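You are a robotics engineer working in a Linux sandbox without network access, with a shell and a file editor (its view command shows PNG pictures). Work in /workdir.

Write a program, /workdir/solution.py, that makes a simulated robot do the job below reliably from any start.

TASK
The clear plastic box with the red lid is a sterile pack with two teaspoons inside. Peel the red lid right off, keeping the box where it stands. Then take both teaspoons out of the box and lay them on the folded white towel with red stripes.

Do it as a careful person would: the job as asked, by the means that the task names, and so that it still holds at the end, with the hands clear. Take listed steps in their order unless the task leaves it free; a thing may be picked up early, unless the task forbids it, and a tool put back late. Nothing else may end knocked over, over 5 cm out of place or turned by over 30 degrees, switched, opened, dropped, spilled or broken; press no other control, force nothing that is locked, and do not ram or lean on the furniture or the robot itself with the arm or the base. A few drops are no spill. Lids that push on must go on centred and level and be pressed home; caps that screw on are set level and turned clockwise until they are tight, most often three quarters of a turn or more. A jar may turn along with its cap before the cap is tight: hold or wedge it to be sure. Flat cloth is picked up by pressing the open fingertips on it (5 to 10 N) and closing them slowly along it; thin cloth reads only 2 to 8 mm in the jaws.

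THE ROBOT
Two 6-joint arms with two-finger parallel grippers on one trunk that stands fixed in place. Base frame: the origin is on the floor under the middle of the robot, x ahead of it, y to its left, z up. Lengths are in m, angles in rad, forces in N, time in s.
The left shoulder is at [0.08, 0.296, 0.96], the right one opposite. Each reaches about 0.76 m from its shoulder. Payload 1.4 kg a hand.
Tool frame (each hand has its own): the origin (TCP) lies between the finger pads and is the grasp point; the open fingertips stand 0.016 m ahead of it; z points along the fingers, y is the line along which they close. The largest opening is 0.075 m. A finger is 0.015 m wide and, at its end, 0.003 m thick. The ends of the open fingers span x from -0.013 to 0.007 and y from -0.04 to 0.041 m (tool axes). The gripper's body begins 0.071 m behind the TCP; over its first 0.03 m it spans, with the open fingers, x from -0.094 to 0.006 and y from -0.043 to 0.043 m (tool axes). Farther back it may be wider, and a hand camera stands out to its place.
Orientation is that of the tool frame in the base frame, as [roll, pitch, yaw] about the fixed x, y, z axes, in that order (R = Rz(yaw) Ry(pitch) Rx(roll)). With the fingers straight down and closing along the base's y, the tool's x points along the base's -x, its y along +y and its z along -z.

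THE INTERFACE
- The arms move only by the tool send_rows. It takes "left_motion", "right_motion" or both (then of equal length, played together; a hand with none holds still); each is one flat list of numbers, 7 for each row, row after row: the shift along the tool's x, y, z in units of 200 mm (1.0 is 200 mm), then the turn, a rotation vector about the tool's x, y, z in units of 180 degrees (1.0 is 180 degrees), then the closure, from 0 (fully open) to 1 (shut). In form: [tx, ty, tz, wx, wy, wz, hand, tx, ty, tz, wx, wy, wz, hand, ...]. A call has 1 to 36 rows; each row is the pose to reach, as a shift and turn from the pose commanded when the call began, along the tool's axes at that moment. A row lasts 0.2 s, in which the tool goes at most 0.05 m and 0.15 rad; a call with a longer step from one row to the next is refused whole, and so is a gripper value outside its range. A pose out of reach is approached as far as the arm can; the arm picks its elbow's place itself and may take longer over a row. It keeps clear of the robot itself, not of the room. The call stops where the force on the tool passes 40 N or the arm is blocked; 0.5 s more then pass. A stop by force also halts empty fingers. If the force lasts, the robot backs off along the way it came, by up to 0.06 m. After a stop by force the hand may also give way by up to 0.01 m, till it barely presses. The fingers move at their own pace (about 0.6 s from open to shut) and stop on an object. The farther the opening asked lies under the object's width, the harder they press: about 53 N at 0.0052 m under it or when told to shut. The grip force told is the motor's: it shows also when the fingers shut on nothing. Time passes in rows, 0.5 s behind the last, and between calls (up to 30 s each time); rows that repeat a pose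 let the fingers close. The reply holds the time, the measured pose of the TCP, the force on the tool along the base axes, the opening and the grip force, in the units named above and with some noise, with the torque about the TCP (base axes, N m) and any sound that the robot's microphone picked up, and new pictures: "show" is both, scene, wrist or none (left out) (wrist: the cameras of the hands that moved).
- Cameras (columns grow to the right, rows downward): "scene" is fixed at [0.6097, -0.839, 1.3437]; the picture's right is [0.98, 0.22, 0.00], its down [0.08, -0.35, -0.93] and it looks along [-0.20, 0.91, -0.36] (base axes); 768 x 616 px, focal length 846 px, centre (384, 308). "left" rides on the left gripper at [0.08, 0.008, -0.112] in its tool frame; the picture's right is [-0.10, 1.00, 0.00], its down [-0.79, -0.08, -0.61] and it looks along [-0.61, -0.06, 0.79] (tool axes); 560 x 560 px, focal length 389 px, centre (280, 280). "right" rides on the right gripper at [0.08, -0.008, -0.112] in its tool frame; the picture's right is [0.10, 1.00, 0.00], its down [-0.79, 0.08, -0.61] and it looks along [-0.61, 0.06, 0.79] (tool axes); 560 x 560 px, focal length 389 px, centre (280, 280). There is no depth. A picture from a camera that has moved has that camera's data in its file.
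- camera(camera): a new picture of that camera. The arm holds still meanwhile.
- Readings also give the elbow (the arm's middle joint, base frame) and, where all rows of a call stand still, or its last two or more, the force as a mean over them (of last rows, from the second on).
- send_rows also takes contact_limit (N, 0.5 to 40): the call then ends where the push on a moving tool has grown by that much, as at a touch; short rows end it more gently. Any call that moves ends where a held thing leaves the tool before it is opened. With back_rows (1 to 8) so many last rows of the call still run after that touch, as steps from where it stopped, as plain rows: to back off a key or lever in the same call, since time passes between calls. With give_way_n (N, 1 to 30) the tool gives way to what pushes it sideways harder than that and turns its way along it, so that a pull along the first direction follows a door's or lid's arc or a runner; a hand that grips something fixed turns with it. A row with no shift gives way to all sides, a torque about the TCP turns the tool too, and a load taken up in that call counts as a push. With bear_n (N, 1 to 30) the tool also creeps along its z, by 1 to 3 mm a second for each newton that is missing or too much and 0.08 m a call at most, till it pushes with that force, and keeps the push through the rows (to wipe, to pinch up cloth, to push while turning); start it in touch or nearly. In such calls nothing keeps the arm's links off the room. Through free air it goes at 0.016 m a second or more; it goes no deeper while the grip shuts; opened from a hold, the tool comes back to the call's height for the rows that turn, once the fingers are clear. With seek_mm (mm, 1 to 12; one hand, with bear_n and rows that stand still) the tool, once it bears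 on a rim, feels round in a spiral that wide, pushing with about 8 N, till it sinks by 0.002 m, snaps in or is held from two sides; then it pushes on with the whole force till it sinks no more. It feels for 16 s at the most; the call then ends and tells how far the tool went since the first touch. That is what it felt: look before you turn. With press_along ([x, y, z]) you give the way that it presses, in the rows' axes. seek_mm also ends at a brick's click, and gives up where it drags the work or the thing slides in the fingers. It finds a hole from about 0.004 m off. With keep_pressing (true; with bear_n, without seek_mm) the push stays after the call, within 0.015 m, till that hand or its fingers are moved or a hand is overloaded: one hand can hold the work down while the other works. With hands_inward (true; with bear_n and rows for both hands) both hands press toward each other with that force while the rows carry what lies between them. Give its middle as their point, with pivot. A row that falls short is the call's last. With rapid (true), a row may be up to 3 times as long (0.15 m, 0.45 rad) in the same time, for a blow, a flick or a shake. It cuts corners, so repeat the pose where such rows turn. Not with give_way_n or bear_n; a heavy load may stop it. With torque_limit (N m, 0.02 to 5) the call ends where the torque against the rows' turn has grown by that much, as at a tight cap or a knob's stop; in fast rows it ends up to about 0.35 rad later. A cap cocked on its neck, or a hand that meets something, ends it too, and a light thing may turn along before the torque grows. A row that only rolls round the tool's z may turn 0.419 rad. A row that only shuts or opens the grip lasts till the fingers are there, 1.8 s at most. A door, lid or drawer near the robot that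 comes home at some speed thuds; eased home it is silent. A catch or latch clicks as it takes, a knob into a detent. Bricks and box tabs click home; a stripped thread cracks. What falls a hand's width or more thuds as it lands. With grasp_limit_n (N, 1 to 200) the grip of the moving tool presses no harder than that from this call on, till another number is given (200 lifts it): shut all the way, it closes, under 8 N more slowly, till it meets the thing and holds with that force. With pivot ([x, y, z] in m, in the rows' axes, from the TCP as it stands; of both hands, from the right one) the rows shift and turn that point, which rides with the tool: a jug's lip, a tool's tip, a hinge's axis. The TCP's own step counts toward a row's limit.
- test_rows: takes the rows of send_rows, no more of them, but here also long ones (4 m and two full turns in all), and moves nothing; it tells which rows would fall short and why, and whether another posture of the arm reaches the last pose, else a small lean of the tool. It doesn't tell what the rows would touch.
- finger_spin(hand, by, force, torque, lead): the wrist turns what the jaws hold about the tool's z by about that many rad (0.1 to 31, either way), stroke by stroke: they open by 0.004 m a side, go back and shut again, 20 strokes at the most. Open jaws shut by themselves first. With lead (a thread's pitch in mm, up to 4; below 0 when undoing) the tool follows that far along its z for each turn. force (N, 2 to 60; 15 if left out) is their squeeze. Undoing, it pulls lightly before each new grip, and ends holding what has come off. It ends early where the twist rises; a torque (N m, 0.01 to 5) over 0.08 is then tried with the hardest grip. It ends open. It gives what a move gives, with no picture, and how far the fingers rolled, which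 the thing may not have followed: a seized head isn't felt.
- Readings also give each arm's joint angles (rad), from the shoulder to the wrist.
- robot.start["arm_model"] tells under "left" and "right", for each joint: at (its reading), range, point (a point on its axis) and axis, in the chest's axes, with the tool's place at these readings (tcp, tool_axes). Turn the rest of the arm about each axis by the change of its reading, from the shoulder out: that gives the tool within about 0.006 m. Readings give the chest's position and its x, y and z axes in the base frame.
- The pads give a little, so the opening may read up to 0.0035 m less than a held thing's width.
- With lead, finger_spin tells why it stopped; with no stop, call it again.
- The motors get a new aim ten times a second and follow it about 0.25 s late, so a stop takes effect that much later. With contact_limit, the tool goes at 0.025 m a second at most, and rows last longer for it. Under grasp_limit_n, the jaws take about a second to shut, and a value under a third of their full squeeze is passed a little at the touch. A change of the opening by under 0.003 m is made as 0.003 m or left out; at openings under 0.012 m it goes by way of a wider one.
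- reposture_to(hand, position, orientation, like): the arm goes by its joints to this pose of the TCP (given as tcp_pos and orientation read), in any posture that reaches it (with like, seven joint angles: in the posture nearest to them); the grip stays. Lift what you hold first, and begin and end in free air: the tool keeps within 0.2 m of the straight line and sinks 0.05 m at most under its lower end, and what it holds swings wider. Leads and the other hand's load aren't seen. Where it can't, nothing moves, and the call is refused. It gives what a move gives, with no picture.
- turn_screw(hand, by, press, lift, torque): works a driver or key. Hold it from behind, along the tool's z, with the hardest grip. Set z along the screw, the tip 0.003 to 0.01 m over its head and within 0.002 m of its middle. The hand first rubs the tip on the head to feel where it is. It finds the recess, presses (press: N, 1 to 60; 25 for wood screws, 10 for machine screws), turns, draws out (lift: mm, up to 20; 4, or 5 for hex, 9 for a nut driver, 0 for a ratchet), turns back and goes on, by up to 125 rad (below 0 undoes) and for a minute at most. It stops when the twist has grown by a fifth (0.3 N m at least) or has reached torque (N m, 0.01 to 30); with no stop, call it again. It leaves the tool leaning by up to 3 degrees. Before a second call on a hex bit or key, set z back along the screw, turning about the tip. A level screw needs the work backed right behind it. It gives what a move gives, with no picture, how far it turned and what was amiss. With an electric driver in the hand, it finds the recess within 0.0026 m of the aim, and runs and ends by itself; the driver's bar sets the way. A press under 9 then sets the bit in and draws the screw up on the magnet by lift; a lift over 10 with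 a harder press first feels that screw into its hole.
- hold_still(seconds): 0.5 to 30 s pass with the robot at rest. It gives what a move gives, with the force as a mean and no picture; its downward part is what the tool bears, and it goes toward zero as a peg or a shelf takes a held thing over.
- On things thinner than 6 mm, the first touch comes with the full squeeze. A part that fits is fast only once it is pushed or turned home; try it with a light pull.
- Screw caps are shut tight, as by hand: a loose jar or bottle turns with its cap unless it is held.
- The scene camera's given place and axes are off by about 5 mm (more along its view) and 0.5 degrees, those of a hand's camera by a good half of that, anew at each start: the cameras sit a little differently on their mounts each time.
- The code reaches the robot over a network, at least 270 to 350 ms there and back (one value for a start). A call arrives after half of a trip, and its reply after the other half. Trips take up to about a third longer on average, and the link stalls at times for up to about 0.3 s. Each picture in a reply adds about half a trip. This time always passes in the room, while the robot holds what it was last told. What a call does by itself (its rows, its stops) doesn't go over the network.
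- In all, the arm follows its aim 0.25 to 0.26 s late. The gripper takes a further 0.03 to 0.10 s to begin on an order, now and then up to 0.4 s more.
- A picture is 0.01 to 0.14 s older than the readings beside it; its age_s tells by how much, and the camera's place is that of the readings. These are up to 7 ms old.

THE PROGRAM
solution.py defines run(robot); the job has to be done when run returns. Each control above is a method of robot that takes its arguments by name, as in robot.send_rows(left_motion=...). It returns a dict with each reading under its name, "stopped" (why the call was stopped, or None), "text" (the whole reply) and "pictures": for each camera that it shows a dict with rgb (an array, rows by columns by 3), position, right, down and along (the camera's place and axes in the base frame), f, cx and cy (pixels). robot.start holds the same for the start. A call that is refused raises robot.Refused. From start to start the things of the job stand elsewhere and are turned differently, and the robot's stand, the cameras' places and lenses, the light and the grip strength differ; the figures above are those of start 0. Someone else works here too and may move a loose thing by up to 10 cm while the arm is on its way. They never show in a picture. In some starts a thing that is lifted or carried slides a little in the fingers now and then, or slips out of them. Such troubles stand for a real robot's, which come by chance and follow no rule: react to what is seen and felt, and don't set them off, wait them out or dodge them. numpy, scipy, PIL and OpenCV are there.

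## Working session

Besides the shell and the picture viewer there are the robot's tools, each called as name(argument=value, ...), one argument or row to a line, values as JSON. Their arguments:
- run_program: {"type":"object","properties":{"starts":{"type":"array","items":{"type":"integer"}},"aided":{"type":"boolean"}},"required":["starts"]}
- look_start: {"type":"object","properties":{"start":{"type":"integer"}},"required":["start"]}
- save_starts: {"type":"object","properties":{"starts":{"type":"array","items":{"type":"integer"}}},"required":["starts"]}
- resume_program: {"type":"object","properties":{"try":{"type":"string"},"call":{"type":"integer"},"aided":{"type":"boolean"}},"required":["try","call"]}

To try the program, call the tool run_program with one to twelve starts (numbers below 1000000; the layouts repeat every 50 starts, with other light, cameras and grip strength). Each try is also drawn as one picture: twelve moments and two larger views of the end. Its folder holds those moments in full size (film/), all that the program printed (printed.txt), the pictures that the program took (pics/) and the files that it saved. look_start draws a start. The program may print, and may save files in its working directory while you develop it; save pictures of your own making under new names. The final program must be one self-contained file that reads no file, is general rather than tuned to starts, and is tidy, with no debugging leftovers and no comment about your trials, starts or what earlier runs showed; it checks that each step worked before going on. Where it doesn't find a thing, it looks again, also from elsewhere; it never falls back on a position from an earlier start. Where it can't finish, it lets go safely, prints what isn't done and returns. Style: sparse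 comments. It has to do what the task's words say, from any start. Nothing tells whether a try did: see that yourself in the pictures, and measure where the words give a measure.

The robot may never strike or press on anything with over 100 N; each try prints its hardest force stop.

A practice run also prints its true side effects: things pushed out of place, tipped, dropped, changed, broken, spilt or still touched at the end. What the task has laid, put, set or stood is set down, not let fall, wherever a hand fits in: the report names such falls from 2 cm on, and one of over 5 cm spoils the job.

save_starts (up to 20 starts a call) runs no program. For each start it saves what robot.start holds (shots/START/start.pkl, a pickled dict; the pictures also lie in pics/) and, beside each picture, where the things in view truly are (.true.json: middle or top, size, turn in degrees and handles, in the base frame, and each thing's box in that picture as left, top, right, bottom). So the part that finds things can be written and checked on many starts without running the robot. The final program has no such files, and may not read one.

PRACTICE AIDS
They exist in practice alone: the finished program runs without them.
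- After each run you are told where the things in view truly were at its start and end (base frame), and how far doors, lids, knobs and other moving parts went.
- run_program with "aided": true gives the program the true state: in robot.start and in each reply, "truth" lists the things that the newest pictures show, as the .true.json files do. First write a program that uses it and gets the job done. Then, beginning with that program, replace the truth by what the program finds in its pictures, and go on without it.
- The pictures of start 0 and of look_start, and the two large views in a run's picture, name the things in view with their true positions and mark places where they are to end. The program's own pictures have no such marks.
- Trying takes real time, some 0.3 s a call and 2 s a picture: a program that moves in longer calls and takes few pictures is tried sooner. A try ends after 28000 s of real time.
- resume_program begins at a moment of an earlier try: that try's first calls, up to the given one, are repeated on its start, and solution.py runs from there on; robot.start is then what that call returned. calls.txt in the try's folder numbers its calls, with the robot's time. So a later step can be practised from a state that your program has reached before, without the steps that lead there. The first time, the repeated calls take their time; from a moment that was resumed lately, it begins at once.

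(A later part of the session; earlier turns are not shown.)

run_program(
  starts=[40,41,42,43,44,45,46,47,48,49],
)

```text
start 40: the program ran to its end; ended at 192 s after 102 calls; force stops 0; side effects: none; picture: runs/069_start40/film.png
truly, at the start (base frame, m): food box middle [0.5, 0.08, 0.93], turned 0.0 degrees; teaspoon middle [0.5, 0.092, 0.912], turned 1.0 degrees; folded tea towel middle [0.482, -0.156, 0.908], turned -151.0 degrees; teaspoon middle [0.5, 0.068, 0.911], turned 1.0 degrees; cutlery drawer middle [0.573, 0.356, 0.726], slid to 0.0 (shut 0.0, open 0.42); lid middle [0.5, 0.08, 0.959], turned 0.0 degrees; crockery cupboard door middle [0.377, -0.232, 0.475], turned to 0.0 degrees (shut 0.0, open 100.0)
truly, at the end (base frame, m): food box middle [0.501, 0.078, 0.93], turned 1.0 degrees; teaspoon middle [0.457, -0.159, 0.924], turned -47.0 degrees; folded tea towel middle [0.482, -0.156, 0.908], turned -151.0 degrees; teaspoon middle [0.494, -0.134, 0.924], turned -44.0 degrees; lid middle [0.532, -0.383, 0.918], turned -79.0 degrees; mug middle [0.67, 0.265, 0.947], turned -150.0 degrees; cutlery drawer middle [0.573, 0.356, 0.726], slid to 0.0 (shut 0.0, open 0.42); side plate middle [0.72, 0.435, 0.91], turned -90.0 degrees; tumbler middle [0.7, 0.595, 0.946], turned -90.0 degrees
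truly, parts that move: cutlery drawer slides from 0 (shut) to 420 (open) mm: 0 at the start, 0 to 0 on the way, 0 at the end; crockery cupboard door turns from 0 (shut) to 100 (open) degrees: 0 at the start, 0 to 0 on the way, 0 at the end

start 41: the program ran to its end; ended at 614 s after 285 calls; force stops 0; side effects: none; picture: runs/069_start41/film.png
truly, at the start (base frame, m): food box middle [0.5, 0.08, 0.93], turned 0.0 degrees; teaspoon middle [0.5, 0.092, 0.912], turned 1.0 degrees; folded tea towel middle [0.543, -0.088, 0.908], turned -180.0 degrees; teaspoon middle [0.5, 0.068, 0.911], turned 1.0 degrees; cutlery drawer middle [0.573, 0.356, 0.726], slid to 0.0 (shut 0.0, open 0.42); lid middle [0.5, 0.08, 0.959], turned 0.0 degrees; mug middle [0.67, 0.265, 0.947], turned -150.0 degrees; side plate middle [0.72, 0.435, 0.91], turned -90.0 degrees; crockery cupboard door middle [0.377, -0.232, 0.475], turned to 0.0 degrees (shut 0.0, open 100.0)
truly, at the end (base frame, m): food box middle [0.51, 0.077, 0.93], turned 1.0 degrees; teaspoon middle [0.41, 0.019, 0.908], turned -48.0 degrees; folded tea towel middle [0.547, -0.092, 0.908], turned 179.0 degrees; teaspoon middle [0.556, -0.11, 0.924], turned -20.0 degrees; lid middle [0.492, -0.276, 0.918], turned -20.0 degrees; mug middle [0.67, 0.265, 0.947], turned -150.0 degrees; cutlery drawer middle [0.573, 0.356, 0.726], slid to 0.0 (shut 0.0, open 0.42); side plate middle [0.72, 0.435, 0.91], turned -90.0 degrees; tumbler middle [0.7, 0.595, 0.946], turned -90.0 degrees; mug middle [0.68, 0.14, 0.947], turned 160.0 degrees
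truly, parts that move: cutlery drawer slides from 0 (shut) to 420 (open) mm: 0 at the start, 0 to 0 on the way, 0 at the end; crockery cupboard door turns from 0 (shut) to 100 (open) degrees: 0 at the start, 0 to 0 on the way, 0 at the end; kettle switch turns from 0 (shut) to 14 (open) degrees: 0 at the start, 0 to 0 on the way, 0 at the end
Not done: 1 of 2 teaspoons are not on the towel (the teaspoons keep getting away).

start 42: the program ran to its end; ended at 206 s after 105 calls; force stops 0; side effects: none; picture: runs/069_start42/film.png
truly, at the start (base frame, m): food box middle [0.55, 0.13, 0.93], turned 0.0 degrees; teaspoon middle [0.55, 0.142, 0.912], turned 1.0 degrees; folded tea towel middle [0.52, -0.087, 0.908], turned 122.0 degrees; teaspoon middle [0.55, 0.118, 0.911], turned 1.0 degrees; lid middle [0.55, 0.13, 0.959], turned 0.0 degrees; cutlery drawer middle [0.623, 0.406, 0.726], slid to 0.0 (shut 0.0, open 0.42); mug middle [0.72, 0.315, 0.947], turned -150.0 degrees; crockery cupboard door middle [0.427, -0.182, 0.475], turned to 0.0 degrees (shut 0.0, open 100.0)
truly, at the end (base frame, m): food box middle [0.55, 0.13, 0.93], turned -1.0 degrees; teaspoon middle [0.525, -0.064, 0.924], turned -38.0 degrees; folded tea towel middle [0.52, -0.087, 0.908], turned 122.0 degrees; teaspoon middle [0.505, -0.102, 0.924], turned -43.0 degrees; lid middle [0.582, -0.302, 0.918], turned -86.0 degrees; mug middle [0.72, 0.315, 0.947], turned -150.0 degrees
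truly, parts that move: cutlery drawer slides from 0 (shut) to 420 (open) mm: 0 at the start, 0 to 0 on the way, 0 at the end; crockery cupboard door turns from 0 (shut) to 100 (open) degrees: 0 at the start, 0 to 0 on the way, 0 at the end

start 43: the program ran to its end; ended at 197 s after 105 calls; force stops 0; side effects: none; picture: runs/069_start43/film.png
truly, at the start (base frame, m): food box middle [0.5, 0.18, 0.93], turned 0.0 degrees; teaspoon middle [0.5, 0.192, 0.912], turned 1.0 degrees; folded tea towel middle [0.498, -0.139, 0.908], turned -163.0 degrees; teaspoon middle [0.5, 0.168, 0.911], turned 1.0 degrees; lid middle [0.5, 0.18, 0.959], turned 0.0 degrees; cutlery drawer middle [0.573, 0.456, 0.726], slid to 0.0 (shut 0.0, open 0.42); mug middle [0.67, 0.365, 0.947], turned -150.0 degrees; mug middle [0.68, 0.24, 0.947], turned 160.0 degrees
truly, at the end (base frame, m): food box middle [0.499, 0.181, 0.93], turned -2.0 degrees; teaspoon middle [0.48, -0.148, 0.924], turned -44.0 degrees; folded tea towel middle [0.498, -0.139, 0.908], turned -163.0 degrees; teaspoon middle [0.504, -0.12, 0.924], turned -46.0 degrees; mug middle [0.67, 0.365, 0.947], turned -150.0 degrees; mug middle [0.68, 0.24, 0.947], turned 160.0 degrees; cutlery drawer middle [0.573, 0.456, 0.726], slid to 0.0 (shut 0.0, open 0.42); side plate middle [0.72, 0.535, 0.91], turned -90.0 degrees
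truly, parts that move: cutlery drawer slides from 0 (shut) to 420 (open) mm: 0 at the start, 0 to 0 on the way, 0 at the end; kettle switch turns from 0 (shut) to 14 (open) degrees: 0 at the start, 0 to 0 on the way, 0 at the end

start 44: the program ran to its end; ended at 252 s after 125 calls; force stops 0; side effects: none; picture: runs/069_start44/film.png
truly, at the start (base frame, m): food box middle [0.55, 0.18, 0.93], turned 0.0 degrees; teaspoon middle [0.55, 0.192, 0.912], turned 1.0 degrees; folded tea towel middle [0.482, -0.172, 0.908], turned -12.0 degrees; teaspoon middle [0.55, 0.168, 0.911], turned 1.0 degrees; lid middle [0.55, 0.18, 0.959], turned 0.0 degrees; cutlery drawer middle [0.623, 0.456, 0.726], slid to 0.0 (shut 0.0, open 0.42); mug middle [0.72, 0.365, 0.947], turned -150.0 degrees; mug middle [0.73, 0.24, 0.947], turned 160.0 degrees
truly, at the end (base frame, m): food box middle [0.557, 0.183, 0.93], turned 4.0 degrees; teaspoon middle [0.473, -0.198, 0.924], turned -56.0 degrees; folded tea towel middle [0.482, -0.172, 0.908], turned -12.0 degrees; teaspoon middle [0.495, -0.146, 0.924], turned -61.0 degrees; mug middle [0.72, 0.365, 0.947], turned -150.0 degrees
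truly, parts that move: cutlery drawer slides from 0 (shut) to 420 (open) mm: 0 at the start, 0 to 0 on the way, 0 at the end

start 45: the program ran to its end; ended at 204 s after 104 calls; force stops 0; side effects: none; picture: runs/069_start45/film.png
truly, at the start (base frame, m): food box middle [0.55, 0.18, 0.93], turned 0.0 degrees; teaspoon middle [0.55, 0.192, 0.912], turned 1.0 degrees; folded tea towel middle [0.476, -0.152, 0.908], turned 5.0 degrees; teaspoon middle [0.55, 0.168, 0.911], turned 1.0 degrees; lid middle [0.55, 0.18, 0.959], turned 0.0 degrees; cutlery drawer middle [0.623, 0.456, 0.726], slid to 0.0 (shut 0.0, open 0.42); turner middle [0.67, 0.283, 0.718], turned 0.0 degrees; mug middle [0.72, 0.365, 0.947], turned -150.0 degrees; cutlery tray middle [0.64, 0.54, 0.733], turned -90.0 degrees; mug middle [0.73, 0.24, 0.947], turned 160.0 degrees
truly, at the end (base frame, m): food box middle [0.551, 0.175, 0.93], turned -1.0 degrees; teaspoon middle [0.45, -0.159, 0.924], turned -44.0 degrees; folded tea towel middle [0.47, -0.157, 0.908], turned 7.0 degrees; teaspoon middle [0.484, -0.138, 0.924], turned -49.0 degrees; mug middle [0.72, 0.365, 0.947], turned -150.0 degrees
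truly, parts that move: cutlery drawer slides from 0 (shut) to 420 (open) mm: 0 at the start, 0 to 0 on the way, 0 at the end; kettle switch turns from 0 (shut) to 14 (open) degrees: 0 at the start, 0 to 0 on the way, 0 at the end

start 46: the program ran to its end; ended at 198 s after 105 calls; force stops 0; side effects: none; picture: runs/069_start46/film.png
truly, at the start (base frame, m): food box middle [0.55, 0.18, 0.93], turned 0.0 degrees; teaspoon middle [0.55, 0.192, 0.912], turned 1.0 degrees; folded tea towel middle [0.463, -0.112, 0.908], turned 175.0 degrees; teaspoon middle [0.55, 0.168, 0.911], turned 1.0 degrees; lid middle [0.55, 0.18, 0.959], turned 0.0 degrees; cutlery drawer middle [0.623, 0.456, 0.726], slid to 0.0 (shut 0.0, open 0.42); turner middle [0.67, 0.283, 0.718], turned 0.0 degrees; wooden spoon middle [0.67, 0.345, 0.716], turned 0.0 degrees; mug middle [0.72, 0.365, 0.947], turned -150.0 degrees; mug middle [0.73, 0.24, 0.947], turned 160.0 degrees; cutlery tray middle [0.64, 0.54, 0.733], turned -90.0 degrees
truly, at the end (base frame, m): food box middle [0.55, 0.182, 0.93], turned -2.0 degrees; teaspoon middle [0.442, -0.121, 0.924], turned -45.0 degrees; folded tea towel middle [0.462, -0.116, 0.908], turned 176.0 degrees; teaspoon middle [0.49, -0.085, 0.924], turned -59.0 degrees; mug middle [0.72, 0.365, 0.947], turned -150.0 degrees
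truly, parts that move: cutlery drawer slides from 0 (shut) to 420 (open) mm: 0 at the start, 0 to 0 on the way, 0 at the end; kettle switch turns from 0 (shut) to 14 (open) degrees: 0 at the start, 0 to 0 on the way, 0 at the end

start 47: the program ran to its end; ended at 197 s after 104 calls; force stops 0; side effects: none; picture: runs/069_start47/film.png
truly, at the start (base frame, m): food box middle [0.5, 0.08, 0.93], turned 0.0 degrees; teaspoon middle [0.5, 0.092, 0.912], turned 1.0 degrees; folded tea towel middle [0.429, -0.139, 0.908], turned -75.0 degrees; teaspoon middle [0.5, 0.068, 0.911], turned 1.0 degrees; cutlery drawer middle [0.573, 0.356, 0.726], slid to 0.0 (shut 0.0, open 0.42); lid middle [0.5, 0.08, 0.959], turned 0.0 degrees; mug middle [0.67, 0.265, 0.947], turned -150.0 degrees; side plate middle [0.72, 0.435, 0.91], turned -90.0 degrees; crockery cupboard door middle [0.377, -0.232, 0.475], turned to 0.0 degrees (shut 0.0, open 100.0)
truly, at the end (base frame, m): food box middle [0.502, 0.077, 0.93], turned -5.0 degrees; teaspoon middle [0.437, -0.127, 0.924], turned -49.0 degrees; folded tea towel middle [0.425, -0.143, 0.908], turned -74.0 degrees; teaspoon middle [0.399, -0.149, 0.924], turned -52.0 degrees; mug middle [0.67, 0.265, 0.947], turned -150.0 degrees; cutlery drawer middle [0.573, 0.356, 0.726], slid to 0.0 (shut 0.0, open 0.42); side plate middle [0.72, 0.435, 0.91], turned -90.0 degrees; lid middle [0.63, -0.113, 0.918], turned -104.0 degrees; tumbler middle [0.7, 0.595, 0.946], turned -90.0 degrees; mug middle [0.68, 0.14, 0.947], turned 160.0 degrees
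truly, parts that move: cutlery drawer slides from 0 (shut) to 420 (open) mm: 0 at the start, 0 to 0 on the way, 0 at the end; crockery cupboard door turns from 0 (shut) to 100 (open) degrees: 0 at the start, 0 to 0 on the way, 0 at the end

start 48: the program ran to its end; ended at 205 s after 106 calls; force stops 0; side effects: none; picture: runs/069_start48/film.png
truly, at the start (base frame, m): food box middle [0.5, 0.18, 0.93], turned 0.0 degrees; teaspoon middle [0.5, 0.192, 0.912], turned 1.0 degrees; folded tea towel middle [0.576, -0.037, 0.908], turned -102.0 degrees; teaspoon middle [0.5, 0.168, 0.911], turned 1.0 degrees; lid middle [0.5, 0.18, 0.959], turned 0.0 degrees; cutlery drawer middle [0.573, 0.456, 0.726], slid to 0.0 (shut 0.0, open 0.42); mug middle [0.67, 0.365, 0.947], turned -150.0 degrees; mug middle [0.68, 0.24, 0.947], turned 160.0 degrees
truly, at the end (base frame, m): food box middle [0.506, 0.18, 0.93], turned 1.0 degrees; teaspoon middle [0.548, -0.047, 0.924], turned -35.0 degrees; folded tea towel middle [0.578, -0.038, 0.908], turned -102.0 degrees; teaspoon middle [0.583, -0.023, 0.924], turned -38.0 degrees; lid middle [0.507, -0.203, 0.918], turned -21.0 degrees; mug middle [0.67, 0.365, 0.947], turned -150.0 degrees; mug middle [0.68, 0.24, 0.947], turned 160.0 degrees; side plate middle [0.72, 0.535, 0.91], turned -90.0 degrees
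truly, parts that move: cutlery drawer slides from 0 (shut) to 420 (open) mm: 0 at the start, 0 to 0 on the way, 0 at the end; kettle switch turns from 0 (shut) to 14 (open) degrees: 0 at the start, 0 to 0 on the way, 0 at the end

start 49: the program ran to its end; ended at 196 s after 105 calls; force stops 0; side effects: none; picture: runs/069_start49/film.png
truly, at the start (base frame, m): food box middle [0.5, 0.18, 0.93], turned 0.0 degrees; teaspoon middle [0.5, 0.192, 0.912], turned 1.0 degrees; folded tea towel middle [0.554, 0.001, 0.908], turned -123.0 degrees; teaspoon middle [0.5, 0.168, 0.911], turned 1.0 degrees; lid middle [0.5, 0.18, 0.959], turned 0.0 degrees; cutlery drawer middle [0.573, 0.456, 0.726], slid to 0.0 (shut 0.0, open 0.42); mug middle [0.67, 0.365, 0.947], turned -150.0 degrees; mug middle [0.68, 0.24, 0.947], turned 160.0 degrees
truly, at the end (base frame, m): food box middle [0.503, 0.18, 0.93], turned 3.0 degrees; teaspoon middle [0.538, -0.01, 0.924], turned -29.0 degrees; folded tea towel middle [0.556, -0.001, 0.908], turned -123.0 degrees; teaspoon middle [0.561, 0.036, 0.924], turned -25.0 degrees; lid middle [0.513, -0.192, 0.918], turned -27.0 degrees; mug middle [0.67, 0.365, 0.947], turned -150.0 degrees; mug middle [0.68, 0.24, 0.947], turned 160.0 degrees; side plate middle [0.72, 0.535, 0.91], turned -90.0 degrees
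truly, parts that move: cutlery drawer slides from 0 (shut) to 420 (open) mm: 0 at the start, 0 to 0 on the way, 0 at the end; kettle switch turns from 0 (shut) to 14 (open) degrees: 0 at the start, 0 to 0 on the way, 0 at the end
```

```bash
cd /workdir && cmp solution.py old/sol_068.py && echo same && ls runs | tail -12 && ls runs/069_start41 runs/069_start41/film && wc -l src/* && cat runs/069_start41/printed.txt
```

```text
same
068_start76
068_start77
069_start40
069_start41
069_start42
069_start43
069_start44
069_start45
069_start46
069_start47
069_start48
069_start49
runs/069_start41:
calls.txt
film
film.png
pics
printed.txt
solution.py

runs/069_start41/film:
00_0s.png
01_25s.png
02_61s.png
03_83s.png
04_109s.png
05_129s.png
06_181s.png
07_227s.png
08_282s.png
09_363s.png
10_528s.png
11_614s.png
   84 src/a_geo.py
  228 src/b_vis.py
  122 src/c_spoon.py
  267 src/d_arm.py
  314 src/e_job.py
  206 src/f_spoons.py
   15 src/g_run.py
 1236 total
Not done: 1 of 2 teaspoons are not on the towel (the teaspoons keep getting away).
```

View /workdir/runs/069_start41/film.png

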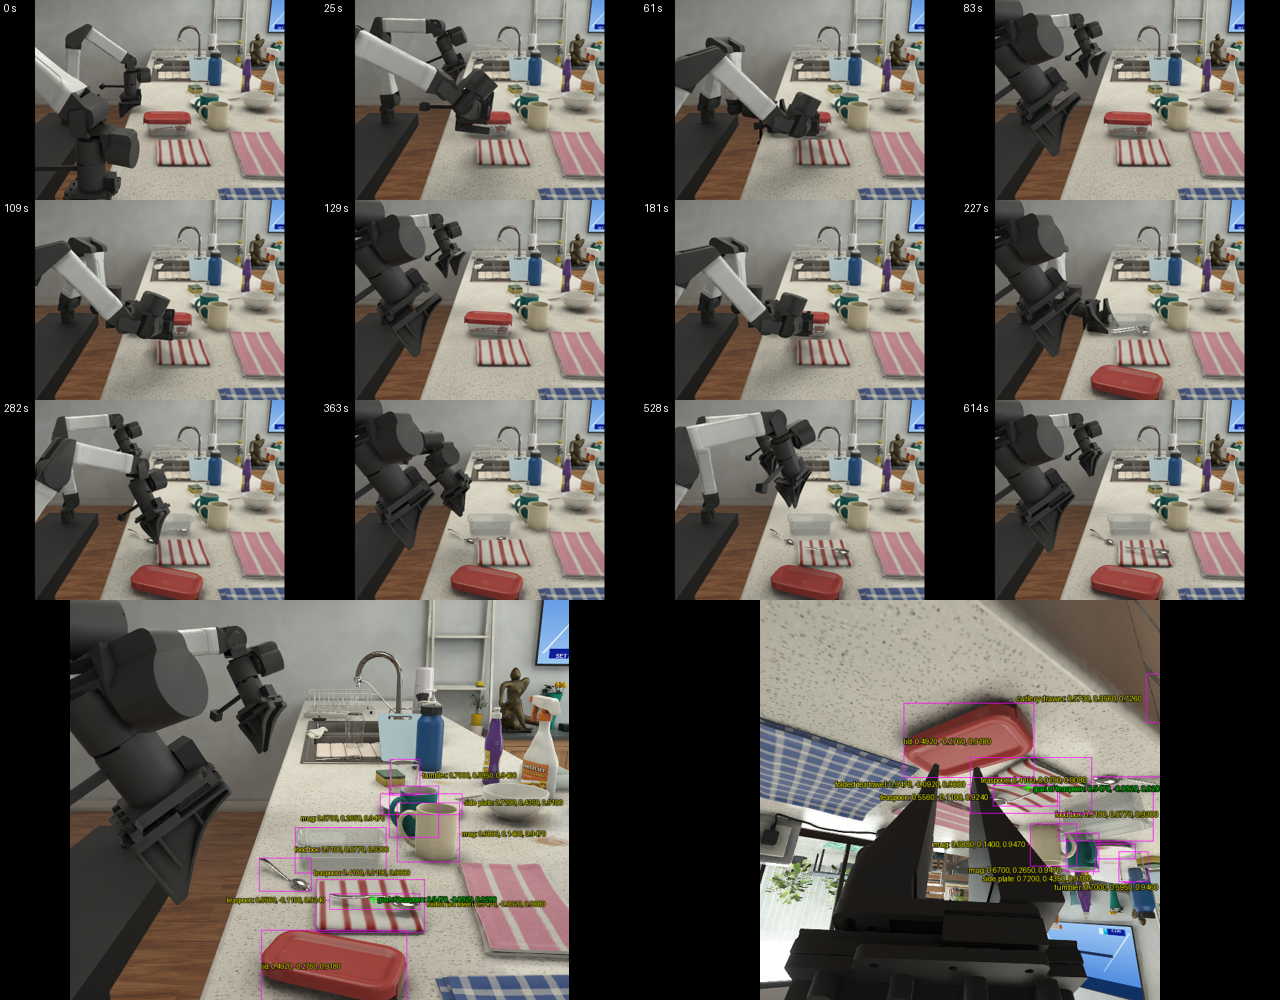

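```bash
cd /workdir && cat src/f_spoons.py src/c_spoon.py src/g_run.py
```

```text
    # The spoons

    def floor(self, xy):
        z = np.full(len(xy), COUNTER)
        for T, shape, height in ((self.towel, TOWEL, TOWEL_TOP), (self.lid, LID, LID_HEIGHT),
                                 (self.box(), BOX, BOX_FLOOR)):
            z[outside(T, shape, xy) < 0] = COUNTER + height
        return z

    def finder(self, name, pic):
        return SpoonFinder(pic, self.camera(name, pic), self.floor)

    def is_boxed(self, spot):
        D = np.linalg.inv(self.box()) @ place(*spot)
        return abs(D[0, 3]) < 0.025 and abs(D[1, 3]) < 0.03 and abs(D[1, 0]) < 0.25

    def loose_spoon(self, skip):
        """The place of a spoon that is not yet laid on the towel; a faint one counts where one is expected."""
        box, towel = self.box()[:2, 3], self.towel[:2, 3]
        points = [box] if self.lost_at is None else [self.lost_at, box, (box + towel) / 2, towel]
        for trust in (1, 0.5):
            for name, pic, xy in self.views(points, skip):
                options = []
                for score, spot in self.finder(name, pic).search(xy, 0.16):
                    fell_here = self.lost_at is not None and np.linalg.norm(spot[:2] - self.lost_at) < 0.09
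                    score += 0.15 if self.is_boxed(spot) else 0.08 if fell_here else 0
                    if score > 0.42 + 0.08 * trust and not any(same_spoon(spot, other) for other in self.laid):
                        options.append((score, *spot))
                if options:
                    return np.array(max(options)[1:])
            points = [box + [0, side] for side in (0.1, -0.1)] + [box - [0.07, 0], towel, towel - [0, 0.12]]
        raise Trouble('a teaspoon is not to be seen')

    def propped_spoon(self):
        """The place of a fallen spoon that rests on the box's rim, and how high its middle lies, from two sides."""
        box = self.box()
        if self.lost_at is None or outside(box, BOX, self.lost_at) > 0.06:
            return None
        pics = (self.look_at(self.left, box[:2, 3], turn) for turn in (25, -10))
        finders = [self.finder('left', pic) for pic in pics if pic]
        ups, options = np.arange(0.016, 0.081, 0.008), []
        for props in [(0, 0), (0.055, 0.055), *product(ups, [0]), *product([0], ups)] * (len(finders) == 2):
            first, second = finders
            first.props = second.props = props
            for score, spot in first.search(box[:2, 3], 0.12, 5):
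                again, seen = second.fit(bowl_of(spot), spot[2], 2)
                apart = np.linalg.norm((seen - spot) * [0.3, 1, 0.1])
                options.append((min(score, again) - 8 * apart, (spot + seen) / 2, 0.6 * props[0] + 0.4 * props[1]))
        score, spot, lift = max(options, key=lambda option: option[0], default=(0, None, 0))
        return (spot, lift) if score > 0.3 and lift > 0.008 else None

    def hand_room(self, T):
        """How far the low parts of the hand and its camera stay from the box."""
        points = carry(T, HAND)
        above = points[:, 2] - COUNTER - BOX_TOP
        return np.maximum(outside(self.box(), BOX, points[:, :2]), above).min()

    def grip_pose(self, spot, flip, dip, lean=0.0):
        """The hand astride a spoon's middle, with its fingertips on the floor."""
        z = self.floor(spot[None, :2])[0] - COUNTER + 0.0055
        return place(*spot) @ tips_at([0, 0, z], spin([np.radians(lean), 0, 0]) @ facing(flip, dip))

    def choose_grip(self, spot):
        """The hand that takes a spoon best, from which end, and how it dips and leans."""
        box, options = self.box(), []
        inside = outside(box, BOX, spot[:2]) < 0
        aside = np.cross(place(*spot)[:3, 0], np.r_[spot[:2] - box[:2, 3], 0])[2]
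        for arm, flip, dip, lean in product(self.arms, (0, 180), range(54, 36, -4),
                                            [np.clip(600 * aside, -12, 12)] if inside else [0, -12, 12]):
            T = self.grip_pose(spot, flip, dip, lean)
            room = 0.01 if inside else min(self.hand_room(T), 0.01)
            options.append((dip + 100 * arm.side * spot[1] + 3000 * room - abs(lean) / 2, T, arm, flip, dip, lean))
        for _, T, *choice in sorted(options, key=lambda option: -option[0]):
            if choice[0].reaches(T):
                return choice
        raise Trouble('a teaspoon lies out of reach')

    def close_look(self, arm, spot):
        """The spoon's place as seen from just behind it, or None; the box has moved as the spoon in it has."""
        finder = self.finder(arm.name, self.picture(arm.name))
        fits = [finder.fit(bowl, spot[2], 12) for bowl in spoon_line(spot, BOWL_AT + np.array([0, -0.02, 0.02]))]
        score, seen = max(fits, key=lambda fit: fit[0])
        if score < 0.3:
            return None
        if outside(self.box(), BOX, spot[:2]) < 0:
            self.belief.mean[:2] += seen[:2] - spot[:2]
        if self.lost_at is None and not self.is_boxed(seen):
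            self.belief.mean[Belief.BOX] = seen
            return None
        return seen

    def take_spoon(self, spot, lift):
        """Returns the hand that holds the spoon and how, or None."""
        arm, flip, dip, lean = self.choose_grip(spot)
        self.park(self.arms[arm is self.left])
        arm.opening = 0.026 if lift else 0.018
        T = self.grip_pose(spot, flip, dip, lean)
        over = COUNTER + BOX_TOP + 0.04 + lift / 2
        self.move(arm, raised(arm.at(), 1.0), raised(pose(-0.065 * unit(T[:3, 2] * [1, 1, 0])) @ T, over + 0.01))
        spot = spot if lift else self.close_look(arm, spot)
        if spot is None:
            return None
        T = backed(self.grip_pose(spot, flip, dip, lean), up=lift)
        self.move(arm, raised(T, over), backed(T, up=0.03), step=0.015)
        self.move(arm, T, step=0.006)
        self.jaws(arm, 0.0, grasp_limit_n=20)
        if arm.holds() and arm.width < 0.012:
            return arm, flip, dip
        self.jaws(arm, max(arm.width + 0.006, 0.018))
        self.move(arm, raised(T, over), step=0.012)
        return None

    def choose_bed(self, arm, flip, steepest):
        """The place on the towel for the spoon in this hand, and the hand's pose there."""
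        far, options = np.r_[self.towel[:2, 3], np.radians(arm.bearing(self.towel[:2, 3]))], []
        for ahead, dip in ((0.008, 40), (0.002, 36), (-0.008, 34), (-0.025, 32), (-0.045, 30)):
            middle = spoon_line(far, [ahead])[0]
            if arm.reaches(self.grip_pose(np.r_[middle, far[2]], 0, dip)):
                break
        for turn, side in product(range(-70, 71, 10), (-0.019, 0.019, -0.036, 0.036)):
            yaw = np.radians(arm.bearing(middle) + turn + flip)
            spot = np.r_[middle + side * np.array([-np.sin(yaw), np.cos(yaw)]), yaw]
            line = spoon_line(spot, np.linspace(-0.07, 0.07, 15))
            gap = min(0.034, outside(self.lid, LID, line).min() + 0.02, *(spoon_gap(line, laid) for laid in self.laid))
            room = min(self.hand_room(self.grip_pose(spot, flip, steepest - 8)), 0.01)
            overhang = max(outside(self.towel, TOWEL, line).max(), -0.004)
            options.append((3 * gap + 2 * room - overhang - abs(turn) / 2500 - abs(side + 0.002) / 4, spot))
        for _, spot in sorted(options, key=lambda option: -option[0]):
            for dip in range(steepest, 26, -2):
                if arm.reaches(self.grip_pose(spot, flip, dip)):
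                    return spot, self.grip_pose(spot, flip, dip)
        raise Trouble('the towel is out of reach')

    def carry_spoon(self, arm, *goals, step):
        """Tells whether the spoon is still in the hand."""
        for way in (goals, goals[-1:], goals[-1:]):
            there = self.move(arm, *way, step=step)
            if not arm.holds():
                self.lost_at = arm.at()[:2, 3]
                return False
            if there:
                return True
        raise Trouble(f'the {arm.name} arm is blocked')

    def lay_spoon(self, arm, flip, dip, droop):
        """Carries the spoon low to the towel and sets it down; tells whether it stayed in the hand till then."""
        box, start = self.box(), arm.at()
        _, T = self.choose_bed(arm, flip, dip)
        low = backed(pose(-0.045 * unit(T[:3, 2] * [1, 1, 0])) @ T, up=0.042 + droop)
        way = [backed(start, up=max(low[2, 3] - start[2, 3], 0.02))]
        room = min(self.hand_room(pose((low - start)[:3, 3] * [k, k, 0]) @ way[0]) for k in np.linspace(0, 1, 9))
        if room < 0.005 or outside(box, BOX, start[:2, 3]) < 0:
            way = [backed(start, up=COUNTER + BOX_TOP + 0.036 + droop - start[2, 3])]
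            aside = (low - start)[:3, 3] @ box[:3, 1]
            way.append(pose(box[:3, 1] * np.clip(aside, -0.085, 0.085)) @ way[0])
        if not (self.carry_spoon(arm, way[0], step=0.01) and self.carry_spoon(arm, *way[1:], low, step=0.025)):
            return False
        self.see_towel(arm.name, self.picture(arm.name))
        spot, T = self.choose_bed(arm, flip, dip)
        if not (self.carry_spoon(arm, backed(T, up=0.025 + droop), step=0.015)
                and self.carry_spoon(arm, T, step=0.005)):
            return False
        self.settle(arm, T, 0.012)
        self.jaws(arm, 0.018)
        self.move(arm, backed(T, 0.01, 0.025), step=0.01)
        self.laid.append(spot)
        return True

    def check_towel(self):
        """Keep as laid those spoons that are seen where they were put, with both ends on the towel."""
        count, seen = len(self.laid), []
        for name, pic, _ in self.views([self.towel[:2, 3]]):
            self.see_towel(name, pic)
            spots = [spot for score, spot in self.finder(name, pic).search(self.towel[:2, 3], 0.12)
                     if score > 0.35 and outside(self.towel, TOWEL, spoon_line(spot, [-0.045, BOWL_AT])).max() < 0]
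            for k, laid in enumerate(self.laid):
                match = next((i for i, spot in enumerate(spots) if same_spoon(spot, laid)), None)
                if match is not None:
                    self.laid[k] = spots.pop(match)
                    seen.append(k)
            if len(set(seen)) == count:
                return
        self.laid, self.lost_at = [self.laid[k] for k in set(seen)], self.towel[:2, 3]

    def move_spoons(self):
        misses = 0
        for _ in range(10):
            spot, lift = self.propped_spoon() or (self.loose_spoon(misses % 5), 0.0)
            held = self.take_spoon(spot, lift)
            misses = 0 if held else misses + 1
            if held and self.lay_spoon(*held, lift):
                self.check_towel()
            if len(self.laid) == 2:
                return
        raise Trouble('the teaspoons keep getting away')

    def finish(self):
        """Sets down what a hand still holds and takes both hands away."""
        for arm in self.arms[::-1]:
            if arm.opening == 0 and arm.holds():
                down = backed(arm.at(), up=COUNTER + 0.012 - arm.at()[2, 3])
                self.send({arm: arm.plan([down], 0.005)}, contact_limit=10)
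            if arm.at()[2, 3] < 1.0:
                self.withdraw(arm)
            self.park(arm)


# The spoons; a spoon's place is (x, y, yaw), with the bowl ahead

BOWL_AT, HANDLE_END = 0.047, -0.07
ABOVE_FINGERS = 212


def spoon_model():
    """Six edges of 16 points (rim, handle's sides, their flanks, beyond the ends), points just ahead, inner points."""
    def rim(t, scale=1.0):
        c, s = np.cos(t), np.sin(t)
        return np.column_stack([BOWL_AT + 0.022 * scale * c, 0.0135 * scale * s, 0.008 - 0.002 * c])

    def edge(x, side, out=0.0):
        knots = [HANDLE_END, -0.055, -0.02, 0.01, 0.022]
        return np.column_stack([x, side * (out + np.interp(x, knots, [0.0034, 0.0036, 0.0028, 0.0021, 0.0021])),
                                np.interp(x, knots, [0.002, 0.004, 0.01, 0.0135, 0.013])])

    t, x = (np.arange(16) + 0.5) * np.pi / 8, np.linspace(-0.066, 0.018, 16)
    beyond = np.r_[np.linspace(-0.09, -0.076, 8), np.linspace(0.078, 0.092, 8)]
    edges = [np.vstack([rim(t + 10 * d), *(edge(x + d, side, out) for out in (0, 0.005) for side in (1, -1)),
                        edge(beyond + d, (-1) ** np.arange(16)) * [1, 1, 0.3]]) for d in (0, 0.001)]
    return *edges, np.vstack([rim(t[::2], 0.75), rim(t[1::2], 0.4), edge(x, 0)])


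SPOON_EDGES, SPOON_AHEAD, SPOON_INSIDE = spoon_model()


def lying(places, floor, props, P):
    """Where a spoon's own points are at each of the places; its bowl and its end lie props above the floor."""
    along = np.column_stack([np.cos(places[:, 2]), np.sin(places[:, 2])])
    bowl, end = (floor(places[:, :2] + x * along) + up for x, up in zip((BOWL_AT, HANDLE_END), props))
    slope = (bowl - end) / (BOWL_AT - HANDLE_END)
    turns = Rotation.from_euler('ZY', np.column_stack([places[:, 2], -np.arcsin(slope)])).as_matrix()
    return np.column_stack([places[:, :2], end - HANDLE_END * slope])[:, None] + P @ turns.transpose(0, 2, 1)


class SpoonFinder:
    """Steel is colourless and glints; edges are kept as complex numbers of twice their normal's angle."""

    def __init__(self, pic, C, floor):
        self.pic, self.C, self.floor, self.props = pic, C, floor, (0.0, 0.0)
        rgb = cv2.GaussianBlur(pic['rgb'][:ABOVE_FINGERS].astype(np.float32), (0, 0), 0.6) + 20
        light, tint = np.log(rgb[..., 0]), np.log(rgb[..., ::2] / rgb[..., 1:2])
        g = (cv2.Sobel(light, -1, 1, 0) + 1j * cv2.Sobel(light, -1, 0, 1)) / 8
        level = 2 * np.median(np.abs(g)) + 1e-3
        colour = np.abs(tint - np.median(tint, (0, 1))).max(2)
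        dark = cv2.morphologyEx((rgb.max(2) < 85).astype(np.uint8), cv2.MORPH_OPEN, np.ones((9, 9)))
        self.plain = np.clip((0.3 - colour) / 0.12, 0, 1) * (1 - dark)
        g *= cv2.dilate(dark, np.ones((7, 7))) == 0
        edges, strong = (g * g / (np.abs(g) ** 2 + (k * level) ** 2) for k in (1, 3))
        self.edges = gaussian_filter(edges, 0.9)
        strong *= cv2.erode(self.plain, np.ones((3, 3)))
        self.glints = gaussian_filter(np.abs(strong), 3) - 0.7 * np.abs(gaussian_filter(strong, 3))

    def pixels(self, places, P):
        points = lying(places, self.floor, self.props, P)
        return project(self.pic, self.C, points.reshape(-1, 3)).reshape(len(places), -1, 2)

    def parts(self, places):
        def sample(image, uv):
            u, v = np.moveaxis(np.clip(np.round(uv), -1, np.array(image.shape[::-1])).astype(int), -1, 0)
            return np.pad(image, (0, 1))[v, u].reshape(len(places), -1, 16)

        edges, ahead, inside = (self.pixels(places, P) for P in (SPOON_EDGES, SPOON_AHEAD, SPOON_INSIDE))
        across = np.exp(-2j * np.angle((ahead - edges) @ [1j, -1])).reshape(len(places), -1, 16)
        return np.column_stack([(sample(self.edges, edges) * across).real.mean(2),
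                                sample(self.glints, inside)[:, 0].mean(1), sample(self.plain, inside).mean(2)])

    def score(self, places):
        rim, one, other, flank, other_flank, beyond, glints, bowl, handle = self.parts(places).T
        clutter = np.maximum(flank + other_flank, 0) / 2 + np.maximum(beyond, 0) / 2
        sides = 0.7 * np.minimum(one, other) + 0.3 * np.maximum(one, other)
        return np.prod(np.maximum([rim + 0.2, sides - clutter, glints * 2], 0), 0) ** (1 / 3) * bowl * handle

    def fit(self, bowl, yaw=0.0, spread=180):
        """The score and place of the best spoon with its bowl near a point."""
        for along, across, turns in (([0], np.arange(-8, 9, 1.3), np.arange(-spread, spread, 1.2)),
                                     (np.arange(-12, 13, 2), np.arange(-2, 3), np.arange(-2, 2.1, 0.5)),
                                     (np.arange(-3, 4), np.arange(-1, 1.1, 0.25), np.arange(-1, 1.1, 0.25))):
            a, b, turn = (grid.ravel() for grid in np.meshgrid(along, across, yaw + np.radians(turns)))
            bowls = bowl @ [1, 1j] + (a + 1j * b) * np.exp(1j * turn) / 1000
            middles = bowls - BOWL_AT * np.exp(1j * turn)
            places = np.column_stack([middles.real, middles.imag, turn])
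            scores = self.score(places)
            k = scores.argmax()
            bowl, yaw = np.array([bowls[k].real, bowls[k].imag]), turn[k]
        return scores[k], places[k]

    def search(self, middle, half, most=12):
        """Scores and places of the spoons whose bowls lie in a square round a point, best first."""
        view, fits = TopView(middle, (half, half), 0.0, 0.003), []
        view.points[:, 2] = self.floor(view.points[:, :2]) + self.props[0] + 0.008
        bowls = gaussian_filter(view.lay(self.pic, self.C, self.glints.astype(np.float32)), 2.5)
        while len(fits) < most and bowls.max() > 0.05:
            xy = view.xy.reshape(-1, 2)[bowls.argmax()]
            fits.append(self.fit(xy))
            bowls[np.linalg.norm(view.xy - xy, axis=2) < 0.017] = 0
        found = []
        for score, spot in sorted(fits, key=lambda fit: -fit[0]):
            if all(spoon_gap(bowl_of(spot)[None], other, 0.075) > 0.014 for _, other in found):
                found.append((score, spot))
        return found


def spoon_line(spot, xs):
    return spot[:2] + np.outer(xs, [np.cos(spot[2]), np.sin(spot[2])])


def bowl_of(spot):
    return spoon_line(spot, [BOWL_AT])[0]


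def spoon_gap(points, spot, length=0.06):
    """The least distance of the points from a spoon's axis."""
    return np.linalg.norm(points[:, None] - spoon_line(spot, np.linspace(-0.07, length, 30)), axis=2).min()


def same_spoon(a, b):
    D = np.linalg.inv(place(*a)) @ place(*b)
    return abs(D[0, 3]) < 0.035 and abs(D[1, 3]) < 0.016 and abs(yaw_of(D)) < 0.35


def run(robot):
    job = Job(robot)
    try:
        job.survey()
        job.remove_lid()
        job.move_spoons()
    except (Trouble, robot.Refused) as trouble:
        lid = 'the lid is not off and ' if job.lid is None else ''
        print(f'Not done: {lid}{2 - len(job.laid)} of 2 teaspoons are not on the towel ({trouble}).')
    try:
        job.finish()
    except (Trouble, robot.Refused) as trouble:
        print(f'Not done: the hands may not be clear ({trouble}).')
```

```bash
cd /workdir && cut -c1-150 runs/069_start41/calls.txt | sed -n '105,290p'; ls runs/069_start41/pics | grep png | tr '\n' ' '
```

```text
105 163.9 s send_rows
106 165.3 s send_rows
107 166.6 s send_rows
108 168.8 s send_rows
109 170.2 s send_rows
110 171.6 s send_rows
111 172.9 s send_rows
112 174.8 s send_rows
113 176.1 s send_rows
114 177.3 s send_rows
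115 178.8 s send_rows
116 180.0 s send_rows
117 181.3 s send_rows
118 182.5 s send_rows
119 184.0 s send_rows
120 185.2 s send_rows
121 186.7 s send_rows
122 187.9 s send_rows
123 189.8 s send_rows
124 191.2 s send_rows
125 195.3 s send_rows
126 196.9 s send_rows
127 199.4 s send_rows
128 200.8 s send_rows
129 202.1 s send_rows
130 203.7 s send_rows
131 205.0 s send_rows
132 209.1 s send_rows
133 210.9 s send_rows
134 212.3 s send_rows
135 214.8 s send_rows
136 216.2 s send_rows
137 217.9 s send_rows
138 219.3 s send_rows
139 220.8 s send_rows
140 222.8 s send_rows
141 226.5 s send_rows
142 227.8 s send_rows
143 229.8 s send_rows
144 233.7 s send_rows
145 235.9 s send_rows
146 236.3 s camera
147 238.8 s send_rows
148 241.8 s send_rows
149 242.2 s camera
150 243.8 s send_rows
151 244.1 s camera
152 248.1 s send_rows
153 248.4 s camera
154 251.6 s send_rows
155 253.7 s send_rows
156 255.5 s send_rows
157 258.2 s send_rows
158 262.0 s send_rows
159 266.3 s send_rows
160 269.3 s send_rows
161 269.6 s camera
162 274.5 s send_rows
163 274.8 s camera
164 277.7 s send_rows
165 279.8 s send_rows
166 281.9 s send_rows
167 284.2 s send_rows
168 286.4 s send_rows
169 290.7 s send_rows
170 291.1 s camera
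171 295.4 s send_rows
172 298.4 s send_rows
173 298.7 s camera
174 301.9 s send_rows
175 302.2 s camera
176 305.3 s send_rows
177 307.4 s send_rows
178 309.7 s send_rows
179 312.4 s send_rows
180 314.6 s send_rows
181 316.6 s send_rows
182 317.0 s camera
183 319.6 s send_rows
184 319.9 s camera
185 333.1 s send_rows
186 336.0 s send_rows
187 338.1 s send_rows
188 340.5 s send_rows
189 342.0 s send_rows
190 344.4 s send_rows
191 346.4 s send_rows
192 346.7 s camera
193 349.3 s send_rows
194 349.7 s camera
195 362.9 s send_rows
196 365.8 s send_rows
197 367.9 s send_rows
198 370.3 s send_rows
199 371.7 s send_rows
200 374.2 s send_rows
201 376.3 s send_rows
202 376.6 s camera
203 379.3 s send_rows
204 379.6 s camera
205 394.3 s send_rows
206 397.2 s send_rows
207 399.2 s send_rows
208 401.7 s send_rows
209 403.1 s send_rows
210 405.5 s send_rows
211 407.4 s send_rows
212 407.7 s camera
213 410.4 s send_rows
214 410.7 s camera
215 425.3 s send_rows
216 428.8 s send_rows
217 429.1 s camera
218 434.1 s send_rows
219 437.8 s send_rows
220 438.1 s camera
221 441.1 s send_rows
222 443.1 s send_rows
223 445.7 s send_rows
224 448.0 s send_rows
225 450.2 s send_rows
226 450.5 s camera
227 453.0 s send_rows
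228 455.2 s send_rows
229 456.7 s send_rows
230 458.5 s send_rows
231 463.2 s send_rows
232 466.3 s send_rows
233 466.6 s camera
234 470.1 s send_rows
235 470.5 s camera
236 474.9 s send_rows
237 478.6 s send_rows
238 478.9 s camera
239 483.1 s send_rows
240 483.4 s camera
241 486.1 s send_rows
242 486.4 s camera
243 501.1 s send_rows
244 504.4 s send_rows
245 504.7 s camera
246 509.4 s send_rows
247 512.4 s send_rows
248 512.8 s camera
249 517.2 s send_rows
250 520.5 s send_rows
251 520.8 s camera
252 523.9 s send_rows
253 524.2 s camera
254 527.8 s send_rows
255 528.1 s camera
256 532.7 s send_rows
257 535.8 s send_rows
258 536.1 s camera
259 539.5 s send_rows
260 539.8 s camera
261 542.7 s send_rows
262 545.2 s send_rows
263 547.0 s send_rows
264 548.4 s send_rows
265 550.7 s send_rows
266 552.8 s send_rows
267 553.1 s camera
268 555.8 s send_rows
269 556.1 s camera
270 569.9 s send_rows
271 572.8 s send_rows
272 575.0 s send_rows
273 577.5 s send_rows
274 578.9 s send_rows
275 581.4 s send_rows
276 583.5 s send_rows
277 584.0 s camera
278 586.6 s send_rows
279 587.0 s camera
280 600.5 s send_rows
281 600.8 s camera
282 605.8 s send_rows
283 609.5 s send_rows
284 609.8 s camera
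285 613.7 s send_rows
000_left.png 000_right.png 000_scene.png 003_left.png 006_right.png 008_right.png 011_right.png 013_right.png 016_right.png 018_right.png 021_right.png 023_right.png 025_left.png 028_left.png 032_right.png 035_right.png 038_right.png 067_scene.png 069_right.png 072_right.png 074_right.png 077_left.png 079_left.png 083_right.png 086_right.png 089_right.png 102_scene.png 104_right.png 107_right.png 109_right.png 111_left.png 114_left.png 117_right.png 121_right.png 123_right.png 176_right.png 180_left.png 182_left.png 184_left.png 194_right.png 196_right.png 204_right.png 208_left.png 210_left.png 218_left.png 220_left.png 229_left.png 231_left.png 240_left.png 242_left.png 251_left.png 253_left.png 257_right.png 260_left.png 267_left.png 274_right.png 276_right.png 280_left.png 282_left.png 284_left.png 288_right.png 291_left.png 294_right.png 296_right.png 299_right.png 302_left.png 304_left.png 311_left.png 314_left.png 322_left.png 325_left.png 327_left.png 330_right.png 
```

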